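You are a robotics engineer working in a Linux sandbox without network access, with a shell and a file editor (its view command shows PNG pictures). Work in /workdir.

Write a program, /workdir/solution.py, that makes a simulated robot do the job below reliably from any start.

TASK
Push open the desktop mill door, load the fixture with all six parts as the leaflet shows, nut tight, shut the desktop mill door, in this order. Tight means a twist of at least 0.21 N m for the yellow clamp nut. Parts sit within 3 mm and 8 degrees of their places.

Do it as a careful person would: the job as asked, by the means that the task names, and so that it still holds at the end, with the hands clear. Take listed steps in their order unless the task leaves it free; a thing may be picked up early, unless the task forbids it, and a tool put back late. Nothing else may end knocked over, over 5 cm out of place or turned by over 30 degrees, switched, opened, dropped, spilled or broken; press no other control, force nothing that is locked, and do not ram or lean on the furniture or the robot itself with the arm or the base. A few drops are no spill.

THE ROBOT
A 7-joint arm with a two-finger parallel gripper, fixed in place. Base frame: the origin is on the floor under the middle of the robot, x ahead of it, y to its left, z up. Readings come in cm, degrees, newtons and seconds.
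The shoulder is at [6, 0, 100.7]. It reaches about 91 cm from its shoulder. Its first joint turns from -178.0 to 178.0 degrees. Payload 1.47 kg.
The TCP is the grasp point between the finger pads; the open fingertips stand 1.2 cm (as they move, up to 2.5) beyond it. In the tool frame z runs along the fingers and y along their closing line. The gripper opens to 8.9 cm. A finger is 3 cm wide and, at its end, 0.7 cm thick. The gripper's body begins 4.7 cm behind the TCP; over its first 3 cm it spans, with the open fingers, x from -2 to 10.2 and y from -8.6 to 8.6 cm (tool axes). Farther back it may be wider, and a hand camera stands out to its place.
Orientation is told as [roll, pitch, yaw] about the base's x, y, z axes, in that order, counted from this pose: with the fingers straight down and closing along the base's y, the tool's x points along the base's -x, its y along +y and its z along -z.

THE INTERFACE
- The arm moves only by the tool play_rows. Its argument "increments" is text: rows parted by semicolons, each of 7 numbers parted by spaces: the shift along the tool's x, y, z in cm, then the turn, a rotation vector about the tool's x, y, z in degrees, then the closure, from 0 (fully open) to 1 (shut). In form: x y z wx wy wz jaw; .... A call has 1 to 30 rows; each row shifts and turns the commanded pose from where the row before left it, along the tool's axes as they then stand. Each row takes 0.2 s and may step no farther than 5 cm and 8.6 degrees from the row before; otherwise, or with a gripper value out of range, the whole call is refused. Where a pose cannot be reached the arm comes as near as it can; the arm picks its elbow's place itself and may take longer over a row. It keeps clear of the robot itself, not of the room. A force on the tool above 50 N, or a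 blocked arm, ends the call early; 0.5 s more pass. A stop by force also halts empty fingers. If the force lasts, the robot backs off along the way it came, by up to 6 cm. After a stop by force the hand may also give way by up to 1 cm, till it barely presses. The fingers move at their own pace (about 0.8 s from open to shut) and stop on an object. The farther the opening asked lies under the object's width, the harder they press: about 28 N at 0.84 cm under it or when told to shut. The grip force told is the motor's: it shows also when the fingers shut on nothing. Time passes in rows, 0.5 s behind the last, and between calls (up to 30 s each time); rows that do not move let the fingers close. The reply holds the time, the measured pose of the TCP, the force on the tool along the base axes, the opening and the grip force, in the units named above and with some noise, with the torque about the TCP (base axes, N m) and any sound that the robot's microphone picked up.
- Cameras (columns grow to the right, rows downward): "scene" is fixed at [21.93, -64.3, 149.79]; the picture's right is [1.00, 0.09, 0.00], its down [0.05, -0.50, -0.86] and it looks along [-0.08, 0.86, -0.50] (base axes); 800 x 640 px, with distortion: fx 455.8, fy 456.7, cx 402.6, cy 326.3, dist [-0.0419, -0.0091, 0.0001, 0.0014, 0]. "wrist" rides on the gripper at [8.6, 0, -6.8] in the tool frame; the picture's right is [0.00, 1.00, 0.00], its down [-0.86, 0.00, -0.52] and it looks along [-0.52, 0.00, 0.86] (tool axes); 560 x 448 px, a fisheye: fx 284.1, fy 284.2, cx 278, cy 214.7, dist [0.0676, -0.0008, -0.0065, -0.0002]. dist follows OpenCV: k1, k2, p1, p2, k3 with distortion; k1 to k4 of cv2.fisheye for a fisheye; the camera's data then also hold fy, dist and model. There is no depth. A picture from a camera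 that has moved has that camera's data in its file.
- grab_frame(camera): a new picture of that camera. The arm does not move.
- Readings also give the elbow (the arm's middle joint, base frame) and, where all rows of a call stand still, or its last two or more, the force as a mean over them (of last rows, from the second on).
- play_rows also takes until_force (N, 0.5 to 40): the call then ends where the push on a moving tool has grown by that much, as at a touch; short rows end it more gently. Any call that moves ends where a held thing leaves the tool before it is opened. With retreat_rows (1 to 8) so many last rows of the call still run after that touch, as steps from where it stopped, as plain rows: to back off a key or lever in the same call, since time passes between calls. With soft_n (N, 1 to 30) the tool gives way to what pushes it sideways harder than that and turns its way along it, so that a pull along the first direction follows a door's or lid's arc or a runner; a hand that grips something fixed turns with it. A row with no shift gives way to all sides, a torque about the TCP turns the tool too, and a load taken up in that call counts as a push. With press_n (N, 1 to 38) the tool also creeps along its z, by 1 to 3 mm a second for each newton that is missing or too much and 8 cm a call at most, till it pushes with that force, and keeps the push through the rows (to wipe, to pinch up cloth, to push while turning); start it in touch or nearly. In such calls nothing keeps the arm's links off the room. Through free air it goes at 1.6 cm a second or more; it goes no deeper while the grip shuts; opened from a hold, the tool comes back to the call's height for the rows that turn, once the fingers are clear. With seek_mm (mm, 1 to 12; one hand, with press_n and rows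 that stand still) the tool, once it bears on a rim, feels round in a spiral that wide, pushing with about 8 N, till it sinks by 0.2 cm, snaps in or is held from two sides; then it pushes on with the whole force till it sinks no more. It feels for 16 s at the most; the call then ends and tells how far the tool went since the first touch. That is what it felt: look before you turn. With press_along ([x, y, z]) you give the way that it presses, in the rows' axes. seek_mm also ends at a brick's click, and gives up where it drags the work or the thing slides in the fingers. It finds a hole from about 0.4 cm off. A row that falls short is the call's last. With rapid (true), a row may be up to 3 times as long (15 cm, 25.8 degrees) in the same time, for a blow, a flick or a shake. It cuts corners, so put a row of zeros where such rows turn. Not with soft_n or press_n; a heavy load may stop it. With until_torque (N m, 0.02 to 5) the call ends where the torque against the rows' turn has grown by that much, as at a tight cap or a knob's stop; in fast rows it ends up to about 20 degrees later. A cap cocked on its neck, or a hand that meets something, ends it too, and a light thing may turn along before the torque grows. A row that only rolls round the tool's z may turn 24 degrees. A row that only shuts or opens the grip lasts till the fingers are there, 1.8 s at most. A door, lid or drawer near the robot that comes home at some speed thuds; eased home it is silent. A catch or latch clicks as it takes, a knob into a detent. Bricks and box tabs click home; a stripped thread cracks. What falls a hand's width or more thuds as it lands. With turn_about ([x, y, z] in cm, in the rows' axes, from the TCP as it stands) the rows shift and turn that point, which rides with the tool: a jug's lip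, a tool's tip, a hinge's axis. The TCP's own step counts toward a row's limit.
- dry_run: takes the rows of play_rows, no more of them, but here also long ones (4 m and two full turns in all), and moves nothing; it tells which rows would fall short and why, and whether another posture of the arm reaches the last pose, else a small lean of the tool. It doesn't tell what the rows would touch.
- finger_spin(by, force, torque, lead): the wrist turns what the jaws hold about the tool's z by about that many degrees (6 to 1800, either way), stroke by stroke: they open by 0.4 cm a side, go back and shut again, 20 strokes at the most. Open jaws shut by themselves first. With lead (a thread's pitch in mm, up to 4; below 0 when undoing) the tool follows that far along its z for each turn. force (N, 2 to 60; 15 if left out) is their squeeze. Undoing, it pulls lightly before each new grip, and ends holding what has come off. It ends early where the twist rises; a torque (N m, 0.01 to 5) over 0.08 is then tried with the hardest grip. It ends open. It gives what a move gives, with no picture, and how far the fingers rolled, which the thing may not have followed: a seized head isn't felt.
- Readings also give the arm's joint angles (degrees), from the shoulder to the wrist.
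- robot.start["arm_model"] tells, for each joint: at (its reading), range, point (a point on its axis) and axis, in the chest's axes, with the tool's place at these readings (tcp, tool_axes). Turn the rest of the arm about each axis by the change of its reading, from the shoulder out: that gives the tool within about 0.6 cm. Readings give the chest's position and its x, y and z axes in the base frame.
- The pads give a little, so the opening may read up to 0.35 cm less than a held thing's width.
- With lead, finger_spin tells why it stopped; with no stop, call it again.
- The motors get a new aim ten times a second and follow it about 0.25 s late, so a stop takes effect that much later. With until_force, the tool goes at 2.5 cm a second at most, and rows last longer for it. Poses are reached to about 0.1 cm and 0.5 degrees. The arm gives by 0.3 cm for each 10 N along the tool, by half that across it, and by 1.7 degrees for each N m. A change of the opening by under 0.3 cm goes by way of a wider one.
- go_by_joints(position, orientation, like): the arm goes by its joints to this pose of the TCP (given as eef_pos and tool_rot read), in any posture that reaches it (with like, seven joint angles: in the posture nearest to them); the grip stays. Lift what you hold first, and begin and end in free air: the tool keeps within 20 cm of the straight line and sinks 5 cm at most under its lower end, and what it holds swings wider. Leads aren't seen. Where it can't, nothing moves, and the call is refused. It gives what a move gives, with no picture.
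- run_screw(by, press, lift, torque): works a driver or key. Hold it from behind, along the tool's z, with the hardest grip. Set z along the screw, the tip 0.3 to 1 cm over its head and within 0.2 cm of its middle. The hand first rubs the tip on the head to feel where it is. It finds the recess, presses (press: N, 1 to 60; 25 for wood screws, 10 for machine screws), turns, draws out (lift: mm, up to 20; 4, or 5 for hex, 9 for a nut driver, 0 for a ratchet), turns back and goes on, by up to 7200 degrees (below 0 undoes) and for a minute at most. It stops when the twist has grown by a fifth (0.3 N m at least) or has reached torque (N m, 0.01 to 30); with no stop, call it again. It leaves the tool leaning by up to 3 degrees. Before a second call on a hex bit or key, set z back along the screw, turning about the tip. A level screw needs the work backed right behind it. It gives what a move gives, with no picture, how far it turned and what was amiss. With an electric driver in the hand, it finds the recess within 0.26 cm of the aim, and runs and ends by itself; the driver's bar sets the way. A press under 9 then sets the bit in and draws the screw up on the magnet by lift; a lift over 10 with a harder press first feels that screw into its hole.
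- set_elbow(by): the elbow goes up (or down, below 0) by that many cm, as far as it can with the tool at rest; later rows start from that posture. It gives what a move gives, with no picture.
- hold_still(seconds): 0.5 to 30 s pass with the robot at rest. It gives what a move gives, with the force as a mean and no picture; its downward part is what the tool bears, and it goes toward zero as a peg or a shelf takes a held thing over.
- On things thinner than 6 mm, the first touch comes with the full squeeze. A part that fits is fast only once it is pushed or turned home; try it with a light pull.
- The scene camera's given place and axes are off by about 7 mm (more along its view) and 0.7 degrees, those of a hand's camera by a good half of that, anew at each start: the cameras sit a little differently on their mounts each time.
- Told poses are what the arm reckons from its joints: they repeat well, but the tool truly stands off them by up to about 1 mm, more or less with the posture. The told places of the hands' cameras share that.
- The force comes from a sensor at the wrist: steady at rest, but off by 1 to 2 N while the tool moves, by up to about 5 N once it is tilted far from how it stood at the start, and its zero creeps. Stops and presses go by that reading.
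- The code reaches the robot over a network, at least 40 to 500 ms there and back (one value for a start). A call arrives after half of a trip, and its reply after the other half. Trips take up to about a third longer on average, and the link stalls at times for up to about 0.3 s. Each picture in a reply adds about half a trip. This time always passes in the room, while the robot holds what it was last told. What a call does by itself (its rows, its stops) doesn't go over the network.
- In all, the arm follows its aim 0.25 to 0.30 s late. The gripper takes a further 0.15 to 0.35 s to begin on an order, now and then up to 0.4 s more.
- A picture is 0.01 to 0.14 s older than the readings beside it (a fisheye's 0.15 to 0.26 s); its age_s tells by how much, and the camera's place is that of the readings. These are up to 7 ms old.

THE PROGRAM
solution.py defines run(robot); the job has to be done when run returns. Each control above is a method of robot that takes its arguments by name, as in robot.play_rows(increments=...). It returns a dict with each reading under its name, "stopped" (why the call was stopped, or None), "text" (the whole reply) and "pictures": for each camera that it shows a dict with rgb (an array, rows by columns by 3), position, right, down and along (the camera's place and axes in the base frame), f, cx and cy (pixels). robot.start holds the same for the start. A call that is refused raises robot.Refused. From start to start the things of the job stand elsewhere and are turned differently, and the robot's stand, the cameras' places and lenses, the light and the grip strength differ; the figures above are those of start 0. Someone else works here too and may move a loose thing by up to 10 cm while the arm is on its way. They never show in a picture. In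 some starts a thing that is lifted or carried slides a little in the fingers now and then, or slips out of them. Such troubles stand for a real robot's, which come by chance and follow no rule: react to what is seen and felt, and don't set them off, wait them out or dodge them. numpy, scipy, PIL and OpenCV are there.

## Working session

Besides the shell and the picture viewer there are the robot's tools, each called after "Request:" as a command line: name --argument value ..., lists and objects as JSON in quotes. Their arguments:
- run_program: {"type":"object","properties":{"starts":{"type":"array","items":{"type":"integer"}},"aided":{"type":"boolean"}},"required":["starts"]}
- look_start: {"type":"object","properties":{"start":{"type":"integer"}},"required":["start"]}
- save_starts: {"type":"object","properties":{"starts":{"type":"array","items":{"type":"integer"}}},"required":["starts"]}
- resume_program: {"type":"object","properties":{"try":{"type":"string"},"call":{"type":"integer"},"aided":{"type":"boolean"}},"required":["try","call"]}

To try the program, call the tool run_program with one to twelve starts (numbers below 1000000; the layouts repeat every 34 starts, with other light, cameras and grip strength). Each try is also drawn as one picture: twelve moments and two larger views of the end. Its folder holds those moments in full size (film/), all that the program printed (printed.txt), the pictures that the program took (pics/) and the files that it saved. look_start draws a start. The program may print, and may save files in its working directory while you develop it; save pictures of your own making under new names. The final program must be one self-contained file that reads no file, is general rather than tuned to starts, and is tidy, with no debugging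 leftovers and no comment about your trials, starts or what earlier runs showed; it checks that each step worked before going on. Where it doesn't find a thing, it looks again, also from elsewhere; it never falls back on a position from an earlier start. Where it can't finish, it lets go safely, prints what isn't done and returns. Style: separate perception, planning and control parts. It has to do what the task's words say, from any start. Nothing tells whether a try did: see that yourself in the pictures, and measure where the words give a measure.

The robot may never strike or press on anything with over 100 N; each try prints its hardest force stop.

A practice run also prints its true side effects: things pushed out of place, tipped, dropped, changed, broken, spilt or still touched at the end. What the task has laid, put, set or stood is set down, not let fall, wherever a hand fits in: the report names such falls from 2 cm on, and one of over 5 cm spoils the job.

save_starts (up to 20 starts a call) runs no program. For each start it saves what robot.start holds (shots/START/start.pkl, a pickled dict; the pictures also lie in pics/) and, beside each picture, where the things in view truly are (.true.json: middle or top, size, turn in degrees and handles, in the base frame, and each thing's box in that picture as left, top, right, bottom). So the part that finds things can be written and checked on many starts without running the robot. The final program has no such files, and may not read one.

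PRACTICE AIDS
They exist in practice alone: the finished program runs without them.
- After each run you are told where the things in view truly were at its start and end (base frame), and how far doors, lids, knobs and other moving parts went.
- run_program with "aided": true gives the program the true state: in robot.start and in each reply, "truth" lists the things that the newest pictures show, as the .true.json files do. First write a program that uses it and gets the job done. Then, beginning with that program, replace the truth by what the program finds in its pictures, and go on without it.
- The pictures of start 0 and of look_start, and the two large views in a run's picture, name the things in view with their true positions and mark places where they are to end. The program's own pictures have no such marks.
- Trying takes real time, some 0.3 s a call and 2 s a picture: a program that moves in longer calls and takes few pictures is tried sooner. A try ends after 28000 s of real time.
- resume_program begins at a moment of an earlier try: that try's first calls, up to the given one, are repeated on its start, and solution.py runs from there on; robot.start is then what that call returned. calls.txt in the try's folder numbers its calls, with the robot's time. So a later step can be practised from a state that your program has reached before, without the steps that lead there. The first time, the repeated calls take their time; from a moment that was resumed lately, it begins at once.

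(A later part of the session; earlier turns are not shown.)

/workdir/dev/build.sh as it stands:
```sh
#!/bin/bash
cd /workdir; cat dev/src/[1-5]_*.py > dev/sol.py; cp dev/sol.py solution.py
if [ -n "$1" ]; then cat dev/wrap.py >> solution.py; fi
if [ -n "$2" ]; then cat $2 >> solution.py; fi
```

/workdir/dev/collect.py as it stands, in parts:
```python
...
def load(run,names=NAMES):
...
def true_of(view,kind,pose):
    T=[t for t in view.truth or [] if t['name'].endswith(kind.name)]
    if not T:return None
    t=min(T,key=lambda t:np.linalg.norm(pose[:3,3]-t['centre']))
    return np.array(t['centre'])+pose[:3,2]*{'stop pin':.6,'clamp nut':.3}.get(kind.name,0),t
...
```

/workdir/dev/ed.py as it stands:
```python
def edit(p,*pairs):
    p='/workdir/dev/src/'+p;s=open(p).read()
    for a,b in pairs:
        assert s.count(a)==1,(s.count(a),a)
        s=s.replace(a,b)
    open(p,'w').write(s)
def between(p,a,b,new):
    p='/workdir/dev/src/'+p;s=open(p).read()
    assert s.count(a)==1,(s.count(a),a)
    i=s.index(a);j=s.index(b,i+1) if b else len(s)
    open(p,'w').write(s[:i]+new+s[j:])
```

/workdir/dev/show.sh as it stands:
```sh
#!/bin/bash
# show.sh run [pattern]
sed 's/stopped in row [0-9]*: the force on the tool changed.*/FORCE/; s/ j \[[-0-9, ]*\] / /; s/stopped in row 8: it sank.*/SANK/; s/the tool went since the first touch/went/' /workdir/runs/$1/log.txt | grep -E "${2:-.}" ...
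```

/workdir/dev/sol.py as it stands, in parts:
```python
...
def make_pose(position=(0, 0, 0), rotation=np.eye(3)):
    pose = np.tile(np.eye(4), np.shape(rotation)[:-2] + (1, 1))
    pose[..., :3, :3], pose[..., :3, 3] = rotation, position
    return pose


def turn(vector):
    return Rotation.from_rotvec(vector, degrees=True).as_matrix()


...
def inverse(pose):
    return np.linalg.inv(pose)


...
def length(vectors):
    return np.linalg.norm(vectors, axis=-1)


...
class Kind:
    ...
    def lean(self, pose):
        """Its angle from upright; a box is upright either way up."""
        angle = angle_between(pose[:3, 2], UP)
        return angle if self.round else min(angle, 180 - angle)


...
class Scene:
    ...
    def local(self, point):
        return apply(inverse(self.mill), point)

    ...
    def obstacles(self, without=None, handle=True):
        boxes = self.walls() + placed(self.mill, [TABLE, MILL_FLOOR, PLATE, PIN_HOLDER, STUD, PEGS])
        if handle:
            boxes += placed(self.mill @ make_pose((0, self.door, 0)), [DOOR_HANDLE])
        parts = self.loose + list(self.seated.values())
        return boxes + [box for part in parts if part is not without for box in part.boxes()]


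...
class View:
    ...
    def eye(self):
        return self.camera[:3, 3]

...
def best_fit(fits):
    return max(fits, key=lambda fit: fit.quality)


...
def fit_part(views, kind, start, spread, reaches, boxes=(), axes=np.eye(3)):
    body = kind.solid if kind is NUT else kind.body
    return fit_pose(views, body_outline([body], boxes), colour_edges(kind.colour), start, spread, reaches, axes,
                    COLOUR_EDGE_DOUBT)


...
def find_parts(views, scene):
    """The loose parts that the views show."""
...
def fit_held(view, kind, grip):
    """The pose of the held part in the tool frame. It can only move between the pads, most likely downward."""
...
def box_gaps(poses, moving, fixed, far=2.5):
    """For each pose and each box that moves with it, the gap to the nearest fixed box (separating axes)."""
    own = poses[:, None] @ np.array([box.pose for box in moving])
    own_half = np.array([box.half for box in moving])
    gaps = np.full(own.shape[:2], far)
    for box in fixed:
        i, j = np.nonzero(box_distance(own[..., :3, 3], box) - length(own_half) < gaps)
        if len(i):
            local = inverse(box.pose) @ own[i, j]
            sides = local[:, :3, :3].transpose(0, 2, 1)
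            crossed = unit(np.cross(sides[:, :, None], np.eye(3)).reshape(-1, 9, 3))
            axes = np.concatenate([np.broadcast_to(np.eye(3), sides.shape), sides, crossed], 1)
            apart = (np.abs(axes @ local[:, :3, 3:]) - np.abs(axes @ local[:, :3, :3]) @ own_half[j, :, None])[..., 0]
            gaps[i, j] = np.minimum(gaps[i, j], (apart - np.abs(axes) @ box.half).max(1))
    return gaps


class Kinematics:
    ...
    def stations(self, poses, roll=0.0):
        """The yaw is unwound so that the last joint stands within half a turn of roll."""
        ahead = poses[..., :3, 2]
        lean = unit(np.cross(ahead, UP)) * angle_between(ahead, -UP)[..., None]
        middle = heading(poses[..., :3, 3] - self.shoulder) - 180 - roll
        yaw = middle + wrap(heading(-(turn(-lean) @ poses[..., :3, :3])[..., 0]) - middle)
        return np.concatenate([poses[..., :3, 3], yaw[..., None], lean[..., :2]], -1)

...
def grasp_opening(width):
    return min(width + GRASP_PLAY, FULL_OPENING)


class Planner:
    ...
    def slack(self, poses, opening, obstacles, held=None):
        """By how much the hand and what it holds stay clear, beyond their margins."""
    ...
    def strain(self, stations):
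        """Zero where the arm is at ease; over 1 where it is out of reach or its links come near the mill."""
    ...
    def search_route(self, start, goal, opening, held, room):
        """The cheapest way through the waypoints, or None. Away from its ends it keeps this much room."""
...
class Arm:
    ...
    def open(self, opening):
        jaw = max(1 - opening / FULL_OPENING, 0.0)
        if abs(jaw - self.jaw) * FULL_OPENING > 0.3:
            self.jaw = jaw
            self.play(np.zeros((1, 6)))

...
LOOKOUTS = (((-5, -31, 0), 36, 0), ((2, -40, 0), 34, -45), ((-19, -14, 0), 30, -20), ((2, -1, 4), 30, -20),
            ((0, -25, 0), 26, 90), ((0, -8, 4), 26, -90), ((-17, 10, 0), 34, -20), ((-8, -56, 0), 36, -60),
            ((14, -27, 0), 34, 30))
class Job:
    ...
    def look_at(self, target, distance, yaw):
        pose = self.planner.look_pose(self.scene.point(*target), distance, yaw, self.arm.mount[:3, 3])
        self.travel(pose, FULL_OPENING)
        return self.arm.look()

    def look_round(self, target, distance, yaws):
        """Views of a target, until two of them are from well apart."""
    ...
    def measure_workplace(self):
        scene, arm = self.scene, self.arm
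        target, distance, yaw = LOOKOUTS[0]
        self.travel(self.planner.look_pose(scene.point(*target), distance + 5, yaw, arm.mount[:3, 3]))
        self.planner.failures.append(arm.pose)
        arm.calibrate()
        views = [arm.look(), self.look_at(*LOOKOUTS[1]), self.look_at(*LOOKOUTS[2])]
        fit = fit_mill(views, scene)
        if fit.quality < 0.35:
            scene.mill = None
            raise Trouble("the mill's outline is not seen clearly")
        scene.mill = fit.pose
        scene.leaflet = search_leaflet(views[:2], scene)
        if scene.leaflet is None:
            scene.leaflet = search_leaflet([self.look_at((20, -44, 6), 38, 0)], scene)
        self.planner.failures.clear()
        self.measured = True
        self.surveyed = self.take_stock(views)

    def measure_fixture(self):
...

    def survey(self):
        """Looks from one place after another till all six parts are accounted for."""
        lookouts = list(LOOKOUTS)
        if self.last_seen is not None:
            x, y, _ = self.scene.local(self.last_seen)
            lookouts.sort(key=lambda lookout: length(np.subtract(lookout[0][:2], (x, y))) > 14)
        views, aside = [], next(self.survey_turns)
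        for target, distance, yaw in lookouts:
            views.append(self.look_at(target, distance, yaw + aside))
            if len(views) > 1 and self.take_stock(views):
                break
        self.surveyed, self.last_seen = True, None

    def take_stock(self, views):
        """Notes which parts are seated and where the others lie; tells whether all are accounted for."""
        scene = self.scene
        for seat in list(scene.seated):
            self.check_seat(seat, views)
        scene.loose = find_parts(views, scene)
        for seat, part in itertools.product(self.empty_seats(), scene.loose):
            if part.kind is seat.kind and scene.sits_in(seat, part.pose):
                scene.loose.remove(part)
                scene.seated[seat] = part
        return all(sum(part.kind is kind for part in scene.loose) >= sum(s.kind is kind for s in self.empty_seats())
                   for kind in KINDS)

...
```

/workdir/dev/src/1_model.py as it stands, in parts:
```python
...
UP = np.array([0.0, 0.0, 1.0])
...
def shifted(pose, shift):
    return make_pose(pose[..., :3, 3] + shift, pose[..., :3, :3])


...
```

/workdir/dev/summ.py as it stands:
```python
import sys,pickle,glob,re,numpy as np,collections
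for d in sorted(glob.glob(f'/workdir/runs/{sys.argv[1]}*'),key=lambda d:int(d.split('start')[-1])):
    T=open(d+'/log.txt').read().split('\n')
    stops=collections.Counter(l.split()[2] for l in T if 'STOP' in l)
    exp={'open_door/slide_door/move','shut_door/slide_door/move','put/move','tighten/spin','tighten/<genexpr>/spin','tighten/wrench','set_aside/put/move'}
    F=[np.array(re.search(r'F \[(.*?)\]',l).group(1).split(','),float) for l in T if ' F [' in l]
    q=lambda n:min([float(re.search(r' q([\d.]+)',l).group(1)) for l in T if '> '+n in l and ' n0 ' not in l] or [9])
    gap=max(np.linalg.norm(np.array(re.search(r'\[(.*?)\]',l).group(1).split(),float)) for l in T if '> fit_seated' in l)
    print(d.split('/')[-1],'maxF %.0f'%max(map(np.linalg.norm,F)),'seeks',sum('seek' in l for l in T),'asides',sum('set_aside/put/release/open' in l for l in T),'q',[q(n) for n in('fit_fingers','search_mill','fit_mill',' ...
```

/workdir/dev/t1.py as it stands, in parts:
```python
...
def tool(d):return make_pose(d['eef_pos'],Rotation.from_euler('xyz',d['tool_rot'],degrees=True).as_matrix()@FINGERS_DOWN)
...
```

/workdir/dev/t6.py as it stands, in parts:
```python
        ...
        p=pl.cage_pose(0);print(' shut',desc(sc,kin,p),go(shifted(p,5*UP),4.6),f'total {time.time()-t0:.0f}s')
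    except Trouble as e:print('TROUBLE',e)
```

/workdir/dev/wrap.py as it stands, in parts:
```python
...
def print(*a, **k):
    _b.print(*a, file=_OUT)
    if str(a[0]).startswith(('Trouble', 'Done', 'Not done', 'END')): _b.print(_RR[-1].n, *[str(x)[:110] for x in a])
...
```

```bash
cd /workdir/dev; export OMP_NUM_THREADS=1 OPENBLAS_NUM_THREADS=1; cat > p.py <<'E'
from ed import *
between('2_perception.py','def fit_held(','def fit_seated','''def fit_held(view, kind, grip):
    """The pose of the held part in the tool frame. It can only move between the pads, most likely outward."""
    def best(sides, pitches, spread):
        starts = [make_pose(grip[:3, 3] + (side, 0, slide), turn((0, pitch, 0)) @ grip[:3, :3])
                  for side, slide, pitch in itertools.product(sides, (0, 0.8), pitches)]
        return best_fit(fit_part([view], kind, view.tool @ start, spread, (12, 8, 5, 3, 2, 2), axes=view.tool[:3, :3])
                        for start in starts)

    fit = best([0], [0], (HX[kind.round], 0.005, 0.4, 0.05, HP[kind.round], 0.05))
    if fit.quality < (0.5 if kind.round else 0.8):
        astray = best((0, -1, 1, -2, 2), (0, -20, 20), (0.3, 0.005, 0.4, 0.05, 8.0, 0.05))
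        fit = astray if astray.quality > fit.quality + (0.3 if kind.round else 0.12) else fit
    return fit._replace(pose=inverse(view.tool) @ fit.pose)


HX,HP=[.03,.015],[1.,.2]
''')
E
python p.py; ./build.sh w; cat > t13.py <<'E'
from collect import *
import sol as S,glob
from sol import *
np.set_printoptions(precision=2,suppress=True,linewidth=200)
D=[]
for d in sorted(sum((glob.glob(f'/workdir/runs/{p}*') for p in sys.argv[1:]),[])):
    r=d.split('/')[-1];D+=[(r,i,a) for n,i,a in load(r,('fit_held',))]
for hx,hp in ((.015,.2),(.015,1),(.015,3),(.03,1),(.03,3),(.1,1),(.1,3)):
    S.HX=[hx,hx];S.HP=[hp,hp];R={}
    for r,i,(v,kind,grip) in D:
        if (r,i) in(('013_start15',167),('013_start15',187)):continue
        f=fit_held(v,kind,grip);P=v.tool@f.pose;t=true_of(v,kind,P)
        if t is None:continue
        err=v.tool[:3,:3].T@(P[:3,3]-t[0]);R.setdefault(kind.name[-4:],[]).append((err[0],err[2],kind.lean(P)-t[1]['tilt'],f.quality))
    print(hx,hp,*[f'{k} rms {np.sqrt(np.mean(np.array(x)[:,:3]**2,0))} max {np.abs(x).max(0)[:3]} q {np.min(x,0)[3]:.2f}|' for k,x in R.items()])
E
python t13.py 012 013
cat > t8.py <<'E'
import sys;sys.argv=['',32]
exec(open('t6.py').read().replace("except Trouble as e:print('TROUBLE',e)","except Trouble as e:print('TROUBLE',seat.name,sc.local(P.part.position),sc.local(cur[:3,3]),kin.stations(cur),kin.stations(P.grasp),sc.yaw,P.cost,P.part in sc.loose,pl.strain(kin.stations(np.array([cur,P.grasp]))),pl.slack(cur[None],grasp_opening(P.width),sc.obstacles()))"))
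E
python t8.py | tail -1
```

```text
0.015 0.2  pin rms [0.08 0.06 0.44] max [0.18 0.12 0.96] q 0.57| lank rms [0.05 0.06 0.75] max [0.11 0.18 2.98] q 0.88|  bar rms [0.05 0.05 0.96] max [0.09 0.11 2.6 ] q 0.76|  nut rms [0.07 0.05 0.61] max [0.13 0.1  0.89] q 0.75|
0.015 1  pin rms [0.07 0.06 0.94] max [0.17 0.12 1.95] q 0.57| lank rms [0.05 0.06 0.96] max [0.12 0.24 4.65] q 0.96|  bar rms [0.05 0.04 0.51] max [0.09 0.09 1.11] q 0.74|  nut rms [0.08 0.06 1.34] max [0.13 0.1  2.56] q 0.81|
0.015 3  pin rms [0.06 0.06 3.61] max [0.14 0.12 7.02] q 0.54| lank rms [0.05 0.07 1.18] max [0.12 0.26 6.07] q 0.96|  bar rms [0.05 0.04 0.46] max [0.09 0.09 0.92] q 0.74|  nut rms [0.08 0.06 2.15] max [0.14 0.11 3.76] q 0.82|
0.03 1  pin rms [0.06 0.07 0.88] max [0.14 0.14 1.79] q 0.57| lank rms [0.05 0.07 0.95] max [0.11 0.25 4.62] q 0.96|  bar rms [0.04 0.04 0.49] max [0.08 0.09 0.98] q 0.76|  nut rms [0.08 0.07 1.38] max [0.14 0.11 2.6 ] q 0.81|
0.03 3  pin rms [0.05 0.06 3.44] max [0.13 0.14 6.51] q 0.50| lank rms [0.05 0.07 1.18] max [0.11 0.26 6.09] q 0.96|  bar rms [0.04 0.04 0.43] max [0.08 0.09 0.72] q 0.76|  nut rms [0.09 0.08 2.22] max [0.16 0.13 3.6 ] q 0.82|
0.1 1  pin rms [0.09 0.16 0.6 ] max [0.17 0.29 1.07] q 0.57| lank rms [0.05 0.09 0.94] max [0.11 0.26 4.57] q 0.97|  bar rms [0.04 0.06 0.49] max [0.08 0.09 1.28] q 0.76|  nut rms [0.14 0.14 1.53] max [0.21 0.24 2.88] q 0.80|
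0.1 3  pin rms [0.08 0.14 2.51] max [0.15 0.24 4.85] q 0.49| lank rms [0.05 0.08 1.15] max [0.11 0.25 5.95] q 0.97|  bar rms [0.04 0.06 0.41] max [0.09 0.1  0.93] q 0.76|  nut rms [0.16 0.15 2.4 ] max [0.24 0.26 3.92] q 0.79|
TROUBLE clamp nut [ -4.  -20.1   1.2] [ -4.1  -21.51   8.03] [ 37.1   28.49  82.03 -94.     9.98  -0.7 ] [ 37.1   28.49  77.03 -94.     9.98  -0.7 ] 0.0 5.896965823028135 False [0.   0.27] [0.16]
```

```bash
cd /workdir/dev; export OMP_NUM_THREADS=1 OPENBLAS_NUM_THREADS=1; cat >> t8.py <<'E'
g=shifted(S.pose,5*UP);print(kin.stations(g),pl.slack(np.array([cur,g]),P.width,sc.obstacles(),held),pl.strain(kin.stations(g[None])))
old=pl.stretch;log=[]
def st(a,b,*x,**k):
    r=old(a,b,*x,**k);log.append((a,b,r[1]));return r
pl.stretch=st
print(pl.search_route(kin.stations(cur),kin.stations(g),P.width,held,1.0),len(log))
import collections
ok=[(a,b) for a,b,c in log if np.isfinite(c)];print(len(ok))
print(collections.Counter((tuple(sc.local(b[:3]).round().tolist()),round(b[3])) for a,b in ok).keys())
print(collections.Counter((tuple(sc.local(b[:3]).round().tolist())) for a,b,c in log if np.isinf(c)))
print(collections.Counter((tuple(sc.local(a[:3]).round().tolist())) for a,b,c in log if np.isinf(c)))
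E
python t8.py | tail -6
```

```text
[ 42.57  49.63  91.23 -15.     2.59   9.66] [-0.1  2. ] [0.]
None 131
36
dict_keys([((1.0, -0.0, 17.0), -15), ((-20.0, -9.0, 10.0), -15), ((-4.0, -22.0, 29.0), -94), ((-6.0, -33.0, 29.0), -94), ((-6.0, -33.0, 29.0), -15), ((-4.0, -22.0, 39.0), -94), ((-4.0, -22.0, 39.0), -15), ((-14.0, -18.0, 39.0), -94), ((-14.0, -18.0, 39.0), -15)])
Counter({(-20.0, -9.0, 10.0): 23, (-20.0, -27.0, 10.0): 8, (-9.0, -2.0, 15.0): 8, (-20.0, -27.0, 15.0): 8, (-4.0, -33.0, 8.0): 8, (-6.0, -34.0, 10.0): 8, (-4.0, -22.0, 29.0): 8, (-6.0, -33.0, 29.0): 8, (-4.0, -22.0, 39.0): 8, (-14.0, -18.0, 39.0): 8})
Counter({(-4.0, -22.0, 8.0): 64, (-20.0, -27.0, 10.0): 8, (-4.0, -33.0, 8.0): 8, (-6.0, -34.0, 10.0): 8, (-20.0, -27.0, 15.0): 7})
```

```bash
cd /workdir/dev; export OMP_NUM_THREADS=1 OPENBLAS_NUM_THREADS=1; cat > p.py <<'E'
from ed import *
edit('2_perception.py',("HX,HP=[.03,.015],[1.,.2]\n",""),("(HX[kind.round], 0.005, 0.4, 0.05, HP[kind.round], 0.05)","(0.025, 0.005, 0.4, 0.05, 0.2 if kind.round else 0.6, 0.05)"))
edit('3_planning.py',("np.eye(3)).reshape(-1, 9, 3))","np.eye(3)).reshape(-1, 9, 3) + 1e-9)"))
between('5_job.py','    def survey(self):','    def take_stock','''    def survey(self):
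        """Looks from one place after another till all parts are accounted for, and closer at any that has tipped."""
        scene, lookouts = self.scene, list(LOOKOUTS)
        if self.last_seen is not None:
            lookouts.sort(key=lambda lookout: length((lookout[0] - scene.local(self.last_seen))[:2]) > 14)
        views, aside = [], next(self.survey_turns)
        for target, distance, yaw in lookouts:
            views.append(self.look_at(target, distance, yaw + aside))
            if len(views) > 1 and self.take_stock(views):
                break
        for part in [part for part in scene.loose if part.kind.lean(part.pose) > 1]:
            views = self.look_round(scene.local(part.position), 20, aside + np.array([0, -70, 70])) + views
            self.take_stock(views)
        self.surveyed, self.last_seen = True, None

''')
edit('5_job.py',("        self.surveyed = self.take_stock(views)\n","        self.surveyed = self.take_stock(views) and all(part.kind.lean(part.pose) < 1 for part in scene.loose)\n"))
E
python p.py; ./build.sh w; python t6.py 32 | tail -3 | cut -c1-200; cat > t14.py <<'E'
from collect import *
import sol as S,glob,time
from sol import *
np.set_printoptions(precision=2,suppress=True,linewidth=200)
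N=0
for d in sorted(sum((glob.glob(f'/workdir/runs/{p}*') for p in sys.argv[1:]),[])):
    r=d.split('/')[-1]
    with contextlib.redirect_stdout(io.StringIO()):D=load(r,('find_parts',))
    for n,i,(views,sc) in D:
        for p in find_parts(views,sc):
            N+=1
            ts=[t for t in (true_of(v,p.kind,p.pose) for v in views) if t]
            if not ts:print(r,i,p.kind.name,'no truth',sc.local(p.position));continue
            t=min(ts,key=lambda t:length(t[0]-p.position));tl=t[1]['tilt'];tl=tl if p.kind.round else min(tl,180-tl)
            if length(t[0]-p.position)>.45 or abs(tl-p.kind.lean(p.pose))>3:print(r,i,len(views),p.kind.name,sc.local(p.position),'err',p.position-t[0],'lean %.0f'%p.kind.lean(p.pose),t[1]['tilt'])
print(N)
E
python t14.py 012 013
```

```text
 clamp bar    [  8. -24.] c8.4 0.1s yaw 89 lean 10 [0.  2.5] [8 legs 61 rows near 8 top 29]0.4s -> yaw -90 lean 10 0.6000000000000001 [7 legs 63 rows near 1 top 15]0.5s
 clamp nut    [ -4. -20.] c5.9 0.1s yaw -94 lean 10 [1.1 2. ] [3 legs 20 rows near 4 top 29]0.1s -> yaw -15 lean 10 0.0 [5 legs 45 rows near 8 top 39]0.7s
 shut yaw -0 lean 12 [2 legs 14 rows near 0 top 29]0.2s total 7s
013_start6 133 2 clamp nut [-18.15 -44.29   1.62] err [ 0.51 -0.39  0.72] lean 90 0
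135
```

Request:
run_program --starts '[48,50,51,52,53,55,56,57,58,59,60,61]' --aided true

```text
start 48: the program ran to its end; ended at 589 s after 224 calls; force stops 0; side effects: none; picture: runs/014_start48/film.png
truly, at the start (base frame, cm): desktop mill door middle [38.2, 49.5, 91.0], slid to 0.0 (shut 0.0, open 31.0); red stop pin middle [22.7, 21.9, 75.6], turned 10.0 degrees; red stop pin middle [42.7, 22.3, 75.6], turned 105.0 degrees; brass blank middle [23.7, 35.2, 74.9], turned -42.0 degrees; brass blank middle [50.9, 27.8, 74.9], turned 171.0 degrees; blue clamp bar middle [48.7, 15.8, 74.6], turned -102.0 degrees; yellow clamp nut middle [41.5, 10.3, 74.9], turned 126.0 degrees; stop pin holder middle [28.0, 22.5, 74.8], turned -90.0 degrees
truly, at the end (base frame, cm): desktop mill door middle [38.2, 49.5, 91.0], slid to -0.0 (shut 0.0, open 31.0); brass blank middle [41.1, 54.3, 80.4], turned -90.0 degrees; brass blank middle [41.2, 45.7, 80.4], turned 90.0 degrees; blue clamp bar middle [41.2, 50.0, 81.9], turned -90.0 degrees; stop pin holder middle [28.0, 22.5, 74.8], turned -90.0 degrees
truly, parts that move: desktop mill door slides from 0 (shut) to 310 (open) mm: 0 at the start, 0 to 310 on the way, -0 at the end
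224 Done: the fixture is loaded, the nut is tight and the door is shut.
224 END calls 224 real 506s cpu 13s

start 50: the program ran to its end; ended at 633 s after 227 calls; force stops 0; side effects: none; picture: runs/014_start50/film.png
truly, at the start (base frame, cm): desktop mill door middle [38.2, 49.5, 91.0], slid to 0.0 (shut 0.0, open 31.0); red stop pin middle [24.4, 32.8, 75.6], turned -141.0 degrees; red stop pin middle [36.1, 22.9, 75.6], turned 37.0 degrees; brass blank middle [35.1, 15.9, 74.9], turned 167.0 degrees; brass blank middle [38.1, 4.7, 74.9], turned -175.0 degrees; blue clamp bar middle [45.3, 26.1, 74.6], turned 10.0 degrees; yellow clamp nut middle [28.1, 8.9, 74.9], turned -129.0 degrees; stop pin holder middle [28.0, 22.5, 74.8], turned -90.0 degrees; leaflet middle [69.0, 4.0, 87.3], turned -107.0 degrees
truly, at the end (base frame, cm): desktop mill door middle [38.2, 49.5, 91.0], slid to -0.0 (shut 0.0, open 31.0); brass blank middle [41.2, 45.8, 80.4], turned -90.0 degrees; brass blank middle [41.2, 54.4, 80.4], turned -90.0 degrees; stop pin holder middle [28.0, 22.5, 74.8], turned -90.0 degrees
truly, parts that move: desktop mill door slides from 0 (shut) to 310 (open) mm: 0 at the start, 0 to 310 on the way, -0 at the end
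227 Done: the fixture is loaded, the nut is tight and the door is shut.
227 END calls 227 real 527s cpu 15s

start 51: the program ran to its end; ended at 699 s after 241 calls; force stops 0; side effects: none; picture: runs/014_start51/film.png
truly, at the start (base frame, cm): desktop mill door middle [49.5, -43.2, 91.0], slid to 0.0 (shut 0.0, open 31.0); red stop pin middle [28.2, -43.1, 75.6], turned -164.0 degrees; red stop pin middle [36.8, -27.6, 75.6], turned 145.0 degrees; brass blank middle [0.9, -34.2, 74.9], turned 165.0 degrees; brass blank middle [13.0, -42.7, 74.9], turned 138.0 degrees; blue clamp bar middle [21.2, -52.3, 74.6], turned 147.0 degrees; yellow clamp nut middle [11.4, -55.0, 74.9], turned 107.0 degrees; stop pin holder middle [22.5, -33.0, 74.8], turned 180.0 degrees
truly, at the end (base frame, cm): desktop mill door middle [49.5, -43.2, 91.0], slid to -0.0 (shut 0.0, open 31.0); brass blank middle [45.7, -46.2, 80.4], turned 0.0 degrees; brass blank middle [54.2, -46.2, 80.4], turned 180.0 degrees; stop pin holder middle [22.5, -33.0, 74.8], turned 180.0 degrees
truly, parts that move: desktop mill door slides from 0 (shut) to 310 (open) mm: 0 at the start, 0 to 310 on the way, -0 at the end
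108 Trouble: the brass blank has left the fingers
241 Done: the fixture is loaded, the nut is tight and the door is shut.
241 END calls 241 real 594s cpu 15s

start 52: the program ran to its end; ended at 639 s after 235 calls; force stops 0; side effects: none; picture: runs/014_start52/film.png
truly, at the start (base frame, cm): desktop mill door middle [48.2, 39.5, 91.0], slid to 0.0 (shut 0.0, open 31.0); red stop pin middle [65.1, 9.1, 75.6], turned 157.0 degrees; red stop pin middle [46.7, 16.4, 75.6], turned -105.0 degrees; brass blank middle [48.8, 10.7, 74.9], turned -74.0 degrees; brass blank middle [44.1, 0.6, 74.9], turned 177.0 degrees; blue clamp bar middle [47.8, -8.4, 74.6], turned -135.0 degrees; yellow clamp nut middle [38.7, -8.1, 74.9], turned 41.0 degrees; stop pin holder middle [38.0, 12.5, 74.8], turned -90.0 degrees
truly, at the end (base frame, cm): desktop mill door middle [48.2, 39.5, 91.0], slid to -0.0 (shut 0.0, open 31.0); red stop pin middle [55.8, 44.3, 80.3], turned 173.0 degrees; red stop pin middle [55.8, 35.7, 80.3], turned 151.0 degrees; brass blank middle [51.2, 35.7, 80.4], turned 91.0 degrees; brass blank middle [51.3, 44.3, 80.4], turned -90.0 degrees; blue clamp bar middle [51.2, 40.0, 81.9], turned -91.0 degrees; yellow clamp nut middle [51.2, 40.0, 83.4], turned 56.0 degrees; stop pin holder middle [38.0, 12.5, 74.8], turned -90.0 degrees
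truly, parts that move: desktop mill door slides from 0 (shut) to 310 (open) mm: 0 at the start, 0 to 310 on the way, -0 at the end
235 Done: the fixture is loaded, the nut is tight and the door is shut.
235 END calls 235 real 558s cpu 14s

start 53: the program ran to its end; ended at 671 s after 231 calls; force stops 0; side effects: none; picture: runs/014_start53/film.png
truly, at the start (base frame, cm): desktop mill door middle [48.2, 39.5, 91.0], slid to 0.0 (shut 0.0, open 31.0); red stop pin middle [33.4, 14.0, 75.6], turned 170.0 degrees; red stop pin middle [43.8, 15.3, 75.6], turned -35.0 degrees; brass blank middle [54.7, 9.4, 74.9], turned 32.0 degrees; brass blank middle [42.2, 1.0, 74.9], turned -43.0 degrees; blue clamp bar middle [58.6, -5.8, 74.6], turned 16.0 degrees; yellow clamp nut middle [54.6, 1.4, 74.9], turned 101.0 degrees; stop pin holder middle [38.0, 12.5, 74.8], turned -90.0 degrees
truly, at the end (base frame, cm): desktop mill door middle [48.2, 39.5, 91.0], slid to -0.0 (shut 0.0, open 31.0); red stop pin middle [55.8, 44.3, 80.3], turned 169.0 degrees; red stop pin middle [55.8, 35.7, 80.3], turned -177.0 degrees; brass blank middle [51.3, 44.3, 80.4], turned 90.0 degrees; brass blank middle [51.2, 35.8, 80.4], turned 90.0 degrees; blue clamp bar middle [51.2, 40.1, 81.9], turned 90.0 degrees; yellow clamp nut middle [51.2, 40.0, 83.4], turned 87.0 degrees; stop pin holder middle [38.0, 12.5, 74.8], turned -90.0 degrees
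truly, parts that move: desktop mill door slides from 0 (shut) to 310 (open) mm: 0 at the start, 0 to 310 on the way, -0 at the end
231 Done: the fixture is loaded, the nut is tight and the door is shut.
231 END calls 231 real 533s cpu 14s

start 55: the program ran to its end; ended at 743 s after 283 calls; force stops 0; side effects: none; picture: runs/014_start55/film.png
truly, at the start (base frame, cm): desktop mill door middle [63.2, 34.5, 91.0], slid to 0.0 (shut 0.0, open 31.0); red stop pin middle [51.3, 17.7, 75.6], turned -28.0 degrees; brass blank middle [64.3, 7.0, 74.9], turned -161.0 degrees; brass blank middle [58.3, -3.8, 74.9], turned 60.0 degrees; blue clamp bar middle [68.2, -10.1, 74.6], turned 33.0 degrees; yellow clamp nut middle [80.0, 2.1, 74.9], turned 7.0 degrees
truly, at the end (base frame, cm): desktop mill door middle [63.2, 34.5, 91.0], slid to -0.0 (shut 0.0, open 31.0); red stop pin middle [70.8, 30.7, 80.3], turned -48.0 degrees; red stop pin middle [70.8, 39.3, 80.3], turned -166.0 degrees; brass blank middle [66.2, 30.7, 80.4], turned -90.0 degrees; brass blank middle [66.1, 39.3, 80.4], turned 90.0 degrees; blue clamp bar middle [66.1, 35.1, 81.9], turned 90.0 degrees; yellow clamp nut middle [66.2, 35.0, 83.4], turned 1.0 degrees; stop pin holder middle [53.0, 7.5, 74.8], turned -90.0 degrees
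truly, parts that move: desktop mill door slides from 0 (shut) to 310 (open) mm: 0 at the start, 0 to 310 on the way, -0 at the end
88 Trouble: the stop pin has left the fingers
90 Trouble: stopped on the way: stopped in row 1: the held thing left the tool; the commanded pose is now the mea
197 Trouble: the fingers did not get the clamp bar
283 Done: the fixture is loaded, the nut is tight and the door is shut.
283 END calls 283 real 602s cpu 17s

start 56: the program ran to its end; ended at 595 s after 220 calls; force stops 0; side effects: none; picture: runs/014_start56/film.png
truly, at the start (base frame, cm): desktop mill door middle [69.2, -20.3, 91.0], slid to 0.0 (shut 0.0, open 31.0); red stop pin middle [28.8, -40.1, 75.6], turned 179.0 degrees; red stop pin middle [34.8, -37.5, 75.6], turned -135.0 degrees; brass blank middle [44.0, -43.1, 74.9], turned -92.0 degrees; brass blank middle [34.1, -45.2, 74.9], turned -39.0 degrees; blue clamp bar middle [54.9, -40.7, 74.6], turned 155.0 degrees; yellow clamp nut middle [62.6, -55.1, 74.9], turned -169.0 degrees; stop pin holder middle [42.8, -32.2, 74.8], turned -135.0 degrees
truly, at the end (base frame, cm): desktop mill door middle [69.2, -20.3, 91.0], slid to -0.0 (shut 0.0, open 31.0); red stop pin middle [77.8, -22.3, 80.3], turned 132.0 degrees; brass blank middle [68.6, -25.1, 80.4], turned -135.0 degrees; brass blank middle [74.6, -19.0, 80.4], turned 45.0 degrees; blue clamp bar middle [71.5, -22.1, 81.9], turned -135.0 degrees; yellow clamp nut middle [71.6, -22.0, 83.4], turned 163.0 degrees; stop pin holder middle [42.8, -32.2, 74.8], turned -135.0 degrees
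truly, parts that move: desktop mill door slides from 0 (shut) to 310 (open) mm: 0 at the start, 0 to 310 on the way, -0 at the end
220 Done: the fixture is loaded, the nut is tight and the door is shut.
220 END calls 220 real 495s cpu 18s

start 57: the program ran to its end; ended at 650 s after 239 calls; force stops 0; side effects: none; picture: runs/014_start57/film.png
truly, at the start (base frame, cm): desktop mill door middle [58.2, 39.5, 91.0], slid to 0.0 (shut 0.0, open 31.0); red stop pin middle [54.4, 12.0, 75.6], turned 116.0 degrees; red stop pin middle [42.5, 11.0, 75.6], turned -57.0 degrees; brass blank middle [67.3, 7.8, 74.9], turned -153.0 degrees; brass blank middle [44.3, 23.2, 74.9], turned 95.0 degrees; blue clamp bar middle [62.7, 17.1, 74.6], turned 167.0 degrees; yellow clamp nut middle [50.8, 2.8, 74.9], turned 48.0 degrees; stop pin holder middle [48.0, 12.5, 74.8], turned -90.0 degrees
truly, at the end (base frame, cm): desktop mill door middle [58.2, 39.5, 91.0], slid to -0.0 (shut 0.0, open 31.0); brass blank middle [61.2, 44.3, 80.4], turned -90.0 degrees; brass blank middle [61.2, 35.7, 80.4], turned 90.0 degrees; stop pin holder middle [48.0, 12.5, 74.8], turned -90.0 degrees
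truly, parts that move: desktop mill door slides from 0 (shut) to 310 (open) mm: 0 at the start, 0 to 310 on the way, -0 at the end
239 Done: the fixture is loaded, the nut is tight and the door is shut.
239 END calls 239 real 522s cpu 15s

start 58: the program ran to its end; ended at 634 s after 217 calls; force stops 0; side effects: none; picture: runs/014_start58/film.png
truly, at the start (base frame, cm): desktop mill door middle [43.2, 54.5, 91.0], slid to 0.0 (shut 0.0, open 31.0); red stop pin middle [39.5, 18.5, 75.6], turned -88.0 degrees; red stop pin middle [57.4, 19.4, 75.6], turned 68.0 degrees; brass blank middle [48.2, 29.3, 74.9], turned -153.0 degrees; brass blank middle [49.5, 7.0, 74.9], turned -104.0 degrees; blue clamp bar middle [38.1, 3.1, 74.6], turned 54.0 degrees; yellow clamp nut middle [29.9, 37.6, 74.9], turned -100.0 degrees; stop pin holder middle [33.0, 27.5, 74.8], turned -90.0 degrees; leaflet middle [71.9, 8.2, 87.3], turned -87.0 degrees
truly, at the end (base frame, cm): desktop mill door middle [43.2, 54.5, 91.0], slid to -0.0 (shut 0.0, open 31.0); brass blank middle [46.2, 50.8, 80.4], turned 90.0 degrees; brass blank middle [46.2, 59.4, 80.4], turned -90.0 degrees; stop pin holder middle [33.0, 27.5, 74.8], turned -90.0 degrees
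truly, parts that move: desktop mill door slides from 0 (shut) to 310 (open) mm: 0 at the start, 0 to 310 on the way, -0 at the end
217 Done: the fixture is loaded, the nut is tight and the door is shut.
217 END calls 217 real 518s cpu 13s

start 59: the program ran to its end; ended at 762 s after 261 calls; force stops 0; side effects: none; picture: runs/014_start59/film.png
truly, at the start (base frame, cm): desktop mill door middle [38.2, 54.5, 91.0], slid to 0.0 (shut 0.0, open 31.0); red stop pin middle [46.1, 27.4, 75.6], turned 22.0 degrees; red stop pin middle [43.7, 15.6, 75.6], turned 178.0 degrees; brass blank middle [41.1, 32.9, 74.9], turned -106.0 degrees; brass blank middle [34.8, 4.5, 74.9], turned 96.0 degrees; blue clamp bar middle [52.7, 17.2, 74.6], turned 172.0 degrees; yellow clamp nut middle [49.3, 32.2, 74.9], turned 101.0 degrees; stop pin holder middle [28.0, 27.5, 74.8], turned -90.0 degrees
truly, at the end (base frame, cm): desktop mill door middle [38.2, 54.5, 91.0], slid to -0.0 (shut 0.0, open 31.0); brass blank middle [41.2, 50.7, 80.4], turned -90.0 degrees; brass blank middle [41.2, 59.3, 80.4], turned -90.0 degrees; stop pin holder middle [28.0, 27.5, 74.8], turned -90.0 degrees
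truly, parts that move: desktop mill door slides from 0 (shut) to 310 (open) mm: 0 at the start, 0 to 310 on the way, -0 at the end
261 Done: the fixture is loaded, the nut is tight and the door is shut.
261 END calls 261 real 601s cpu 15s

start 60: the program ran to its end; ended at 608 s after 222 calls; force stops 0; side effects: none; picture: runs/014_start60/film.png
truly, at the start (base frame, cm): desktop mill door middle [43.2, 39.5, 91.0], slid to 0.0 (shut 0.0, open 31.0); red stop pin middle [51.7, 16.9, 75.6], turned 36.0 degrees; red stop pin middle [28.8, 18.7, 75.6], turned -65.0 degrees; brass blank middle [28.9, 24.7, 74.9], turned 97.0 degrees; brass blank middle [41.7, 11.2, 74.9], turned 96.0 degrees; blue clamp bar middle [59.2, 8.6, 74.6], turned 63.0 degrees; yellow clamp nut middle [51.3, 3.5, 74.9], turned -29.0 degrees; stop pin holder middle [33.0, 12.5, 74.8], turned -90.0 degrees; leaflet middle [77.1, -4.8, 87.3], turned -97.0 degrees
truly, at the end (base frame, cm): desktop mill door middle [43.2, 39.5, 91.0], slid to -0.0 (shut 0.0, open 31.0); red stop pin middle [50.8, 35.7, 80.3], turned -80.0 degrees; red stop pin middle [50.8, 44.3, 80.3], turned -79.0 degrees; brass blank middle [46.3, 35.7, 80.4], turned 90.0 degrees; brass blank middle [46.2, 44.3, 80.4], turned -90.0 degrees; blue clamp bar middle [46.2, 40.0, 81.9], turned 90.0 degrees; yellow clamp nut middle [46.2, 40.0, 83.4], turned -44.0 degrees; stop pin holder middle [33.0, 12.5, 74.8], turned -90.0 degrees
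truly, parts that move: desktop mill door slides from 0 (shut) to 310 (open) mm: 0 at the start, 0 to 310 on the way, -0 at the end
222 Done: the fixture is loaded, the nut is tight and the door is shut.
222 END calls 222 real 508s cpu 15s

start 61: the program ran to its end; ended at 698 s after 246 calls; force stops 0; side effects: none; picture: runs/014_start61/film.png
truly, at the start (base frame, cm): desktop mill door middle [58.2, 29.5, 91.0], slid to 0.0 (shut 0.0, open 31.0); red stop pin middle [59.3, -6.1, 75.6], turned 79.0 degrees; red stop pin middle [55.1, 7.9, 75.6], turned -127.0 degrees; brass blank middle [54.6, -12.4, 74.9], turned -125.0 degrees; brass blank middle [44.1, -13.9, 74.9], turned 178.0 degrees; blue clamp bar middle [64.1, 2.5, 74.6], turned 12.0 degrees; yellow clamp nut middle [43.8, 14.1, 74.9], turned -141.0 degrees; stop pin holder middle [48.0, 2.5, 74.8], turned -90.0 degrees
truly, at the end (base frame, cm): desktop mill door middle [58.2, 29.5, 91.0], slid to -0.0 (shut 0.0, open 31.0); brass blank middle [61.2, 25.7, 80.4], turned -90.0 degrees; brass blank middle [61.3, 34.3, 80.4], turned -90.0 degrees; stop pin holder middle [48.0, 2.5, 74.8], turned -90.0 degrees
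truly, parts that move: desktop mill door slides from 0 (shut) to 310 (open) mm: 0 at the start, 0 to 310 on the way, -0 at the end
140 Trouble: the fingers did not get the brass blank
246 Done: the fixture is loaded, the nut is tight and the door is shut.
246 END calls 246 real 588s cpu 14s
```

```bash
cd /workdir/dev; export OMP_NUM_THREADS=1 OPENBLAS_NUM_THREADS=1; python summ.py 014; ./show.sh 014_start55 . 190| sed -n '/^82 /,/^103 /p'; echo; ./show.sh 014_start55 . 190| sed -n '/^194 /,/^199 /p';./show.sh 014_start55 'find_parts'; echo;  ./show.sh 014_start51 . 190| sed -n '/^105 /,/^109 /p';./show.sh 014_start51 'find_parts'; ./show.sh 014_start61 'find_parts'; python t12.py 014; python t14.py 014
```

```text
014_start48 maxF 5 seeks 2 asides 0 q [0.99, 0.79, 0.72, 1.0, 1.0, 0.72, 0.93] gap 0.11 {'put/seek': 2}
014_start50 maxF 5 seeks 1 asides 0 q [0.98, 0.67, 0.71, 0.81, 0.98, 0.86, 0.89] gap 0.19 {'put/seek': 1}
014_start51 maxF 4 seeks 2 asides 0 q [0.99, 0.52, 0.71, 0.95, 1.0, 0.7, 0.88] gap 0.13 {'put/seek': 2, 'pick/rise/shift/move': 1}
014_start52 maxF 6 seeks 2 asides 0 q [0.97, 0.61, 0.72, 0.92, 1.0, 0.63, 0.9] gap 0.15 {'put/seek': 1}
014_start53 maxF 5 seeks 1 asides 0 q [0.99, 0.62, 0.66, 1.0, 1.0, 0.84, 0.87] gap 0.19 {'put/seek': 1}
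014_start55 maxF 5 seeks 0 asides 0 q [1.0, 0.41, 0.65, 1.0, 0.86, 0.69, 0.95] gap 0.16 {'survey/look_at/travel': 1}
014_start56 maxF 4 seeks 0 asides 0 q [1.0, 0.62, 0.66, 1.0, 0.98, 0.81, 0.93] gap 0.14 {}
014_start57 maxF 5 seeks 1 asides 0 q [1.0, 0.58, 0.69, 0.96, 1.0, 0.69, 0.96] gap 0.13 {'put/seek': 1}
014_start58 maxF 4 seeks 0 asides 0 q [0.99, 0.63, 0.72, 1.0, 0.98, 0.84, 0.94] gap 0.10 {}
014_start59 maxF 5 seeks 1 asides 1 q [0.97, 0.58, 0.74, 1.0, 1.0, 0.79, 0.88] gap 0.10 {'put/seek': 1}
014_start60 maxF 4 seeks 1 asides 0 q [0.99, 0.58, 0.71, 1.0, 1.0, 0.68, 0.94] gap 0.18 {'put/seek': 1}
014_start61 maxF 4 seeks 2 asides 0 q [0.98, 0.67, 0.81, 0.78, 0.99, 0.73, 0.89] gap 0.26 {'put/seek': 2}
82 t159 pick/travel/open [-16.15 -17.28   9.22] F [0.1, -0.3, 0.1] Tz 0.02 o 2.56  
84 PIC pick/look/picture
   > track_part stop pin q1.00 [-0.11  0.06 -0.  ] [-0. -0.  0.] | est-true [-0.03 -0.02  0.6 ] red stop pin tilt 0
85 t162 pick/move [-16.19 -17.21   7.8 ] F [-0.2, -0.3, 0.3] Tz 0.01 o 2.56  
86 t165 pick/descend/move [-16.33 -17.22   4.25] F [-0.2, -0.4, 0.2] Tz 0.02 o 2.56  
87 t166 pick/squeeze/open [-16.31 -17.2    4.27] F [0.0, -0.2, 0.1] Tz 0.0 o 1.4  
88 t169 pick/rise/shift/move [-16.29 -17.23   9.27] F [-0.2, -0.1, 0.1] Tz 0.0 o 0.0  
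Trouble: the stop pin has left the fingers
89 t170 survey/look_at/travel [-16.16 -17.15   9.55] F [0.6, 0.3, 1.4] Tz -0.01 o 0.0  STOP stopped in row 1: the held thing left the tool; the commanded pose is now the measured one
90 t171 survey/look_at/travel/shift/move [-16.44 -17.34   8.98] F [0.2, -0.2, 0.2] Tz 0.02 o 0.0  
Trouble: stopped on the way: stopped in row 1: the held thing left the tool; the commanded pose is now the measured one
91 t174 survey/look_at/travel [-19.99 -13.94  21.4 ] F [0.3, -0.1, 0.0] Tz -0.01 o 0.0  
92 t177 survey/look_at/travel/open [-20.   -13.93  21.52] F [0.0, -0.1, 0.2] Tz -0.01 o 8.87  
94 PIC survey/look_at/look/picture
95 t180 survey/look_at/travel [-18.51 -16.22  22.13] F [-0.2, 0.3, -0.1] Tz -0.01 o 8.87  
96 t182 survey/look_at/travel [-16.67 -18.83  22.94] F [0.2, 0.2, -0.1] Tz -0.01 o 8.87  
97 t189 survey/look_at/travel [ -7.61 -32.41  26.82] F [-0.3, 0.2, -0.4] Tz -0.01 o 8.87  
98 t190 survey/look_at/travel [ -6.96 -33.26  27.07] F [0.2, 0.2, -0.4] Tz -0.01 o 8.87  
100 PIC survey/look_at/look/picture
   > fit_seated stop pin q0.00 n0 [0. 0. 0.] [0. 0. 0.] | est-true [  7.57 -26.24 -10.1 ] desktop mill door tilt None
   > find_parts pin [-14.8 -17.3   2.2] 0; blank [ -7.8 -38.8   0.9] 0; blank [ -1.7 -27.9   0.9] 0; nut [ 14.  -33.    1.2] 0; bar [  2.1 -45.1   0.6] 0; bar [-15.9  50.5   4.2] 90
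101 t199 survey/look_round/look_at/travel [ -6.94 -33.31  27.12] F [-0.2, -0.3, 0.5] Tz -0.02 o 8.87  
102 t201 survey/look_round/look_at/travel [ -6.96 -33.3   27.11] F [0.0, -1.1, 0.0] Tz 0.04 o 8.87  
103 t203 survey/look_round/look_at/travel [-14.03 -17.92  39.01] F [0.2, -0.6, 0.2] Tz 0.05 o 8.87  

194 t384 pick/descend/move [  1.91 -45.08   2.83] F [-0.1, -0.1, -0.1] Tz -0.01 o 3.96  
195 t386 pick/squeeze/open [  1.91 -45.07   2.82] F [0.0, 0.2, 0.1] Tz -0.01 o 0.0  
196 t388 pick/open [  1.91 -45.07   2.82] F [0.1, 0.0, 0.2] Tz -0.01 o 4.0  
197 t390 pick/rise/shift/move [  1.94 -45.11   7.83] F [0.0, -0.2, 0.2] Tz -0.02 o 4.0  
Trouble: the fingers did not get the clamp bar
198 t394 survey/look_at/travel [  1.22 -37.82  25.17] F [-0.3, 0.2, -0.5] Tz -0.02 o 4.0  
199 t395 survey/look_at/travel/open [  1.22 -37.8   25.19] F [0.2, -0.1, 0.1] Tz -0.01 o 8.84  
   > find_parts pin [-14.9 -17.4   2.2] 0; pin [ -7.7 -22.    2.2] 0; blank [ -1.9 -28.2   0.9] 0; blank [ -8.  -39.    0.9] 0; nut [ 13.9 -33.2   1.2] 0; bar [  1.9 -45.3   0.6] 0
   > find_parts pin [-14.8 -17.3   2.2] 0; blank [ -7.8 -38.8   0.9] 0; blank [ -1.7 -27.9   0.9] 0; nut [ 14.  -33.    1.2] 0; bar [  2.1 -45.1   0.6] 0; bar [-15.9  50.5   4.2] 90
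   > find_parts pin [-14.8 -17.3   2.2] 0; blank [ -7.8 -38.8   0.9] 0; blank [ -1.7 -27.9   0.9] 0; nut [ 14.  -33.    1.2] 0; bar [  2.1 -45.1   0.6] 0
   > find_parts nut [ 13.9 -33.1   1.2] 0; bar [ 10.8 -42.2   0.6] 0
   > find_parts 

105 t225 pick/move [ -3.79 -36.67   6.5 ] F [-0.4, -0.2, -0.1] Tz -0.01 o 5.57  
106 t228 pick/descend/move [ -3.83 -36.73   2.97] F [0.2, -0.1, -0.2] Tz -0.02 o 5.57  
107 t230 pick/squeeze/open [ -3.83 -36.7    2.98] F [0.3, -0.2, -0.3] Tz -0.04 o 4.39  
108 t233 pick/rise/shift/move [ -3.81 -36.64   7.33] F [-0.1, -0.2, -0.1] Tz -0.02 o 0.0  STOP stopped in row 11: the held thing left the tool; the commanded pose is now the measured one
Trouble: the brass blank has left the fingers
109 t236 survey/look_at/travel [ -7.52 -30.49  26.33] F [-0.4, -0.3, -0.5] Tz -0.02 o 0.0  
   > find_parts pin [-18.6 -13.3   2.2] 0; pin [ -3.1 -21.9   2.2] 0; blank [-12.  -49.3   0.9] 0; blank [ -3.5 -37.2   0.9] 0; nut [  8.7 -38.7   1.2] 0; bar [  6.2 -28.9   0.6] 0
   > find_parts blank [-11.9 -49.2   0.9] 0; blank [ -3.4 -37.    0.9] 0; nut [  8.8 -38.6   1.2] 0; bar [  6.2 -28.8   0.6] 0
   > find_parts 
   > find_parts pin [ -2.  -36.2   2.2] 0; pin [ -6.1 -22.3   2.2] 0; blank [-17.1 -44.    0.9] 0; blank [ -6.6 -42.6   0.9] 0; nut [-17.3 -16.    1.2] 0; bar [  2.9 -27.6   0.6] 0
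   > find_parts blank [ -1.7 -46.    0.9] 0; nut [-17.5 -16.1   1.2] 0; bar [  2.9 -27.5   0.6] 0
   > find_parts 
014_start50 61 stop pin true slide [-0.19  0.08 -0.1 ] down [-0. -0.  1.] q0.86 err [ 0.16 -0.08  0.15] lean 0.1 0
014_start50 84 stop pin true slide [-0.15  0.01 -0.11] down [ 0.17 -0.01  0.99] q0.94 err [ 0.13 -0.01  0.2 ] lean 0.3 0
014_start50 189 clamp nut true slide [-0.01  0.06 -0.17] down [-0.18  0.    0.98] q0.87 err [ 0.01 -0.07  0.2 ] lean 0.0 1
014_start51 154 brass blank true slide [-0.02 -0.    0.48] down [ 0. -0.  1.] q1.00 err [ 0.02 -0.    0.04] lean 2.3 2
014_start52 125 brass blank true slide [-0.06  0.    0.43] down [ 0. -0.  1.] q1.00 err [ 0.05 -0.   -0.05] lean 1.9 2
014_start52 174 clamp bar true slide [-0.   -0.    0.26] down [-0.    0.01  1.  ] q0.85 err [ 0.03 -0.    0.03] lean 0.6 0
014_start52 197 clamp nut true slide [ 0.02  0.01 -0.37] down [ 0.01 -0.    1.  ] q0.91 err [-0.05 -0.02  0.  ] lean 0.5 0
014_start55 177 brass blank true slide [-0.02 -0.06  0.52] down [-0.   -0.01  1.  ] q1.00 err [ 0.03  0.06 -0.03] lean 2.3 2
014_start55 221 clamp bar true slide [ 0.29 -0.07  0.2 ] down [-0. -0.  1.] q0.88 err [-0.09  0.07  0.16] lean 2.9 2
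014_start56 107 brass blank true slide [ 0.06 -0.04  0.47] down [0.18 0.   0.98] q1.00 err [-0.02  0.04  0.05] lean 1.6 2
014_start58 177 clamp nut true slide [ 0.17  0.04 -0.02] down [0.17 0.   0.99] q0.89 err [-0.19 -0.04  0.08] lean 0.1 0
014_start61 96 stop pin true slide [-0.23 -0.01  0.06] down [ 0.18 -0.    0.98] q0.80 err [0.21 0.01 0.04] lean 0.2 0
014_start61 121 brass blank true slide [-0.12  0.1  -0.08] down [ 0. -0.  1.] q1.00 err [ 0.11 -0.1   0.14] lean 0.5 0
014_start55 100 2 clamp bar [-15.86  50.48   4.2 ] err [-17.95  95.51   3.6 ] lean 90 0
014_start57 27 3 brass blank [-16.88 -16.8    1.35] err [-0.09  0.03  0.45] lean 4 0
103
```

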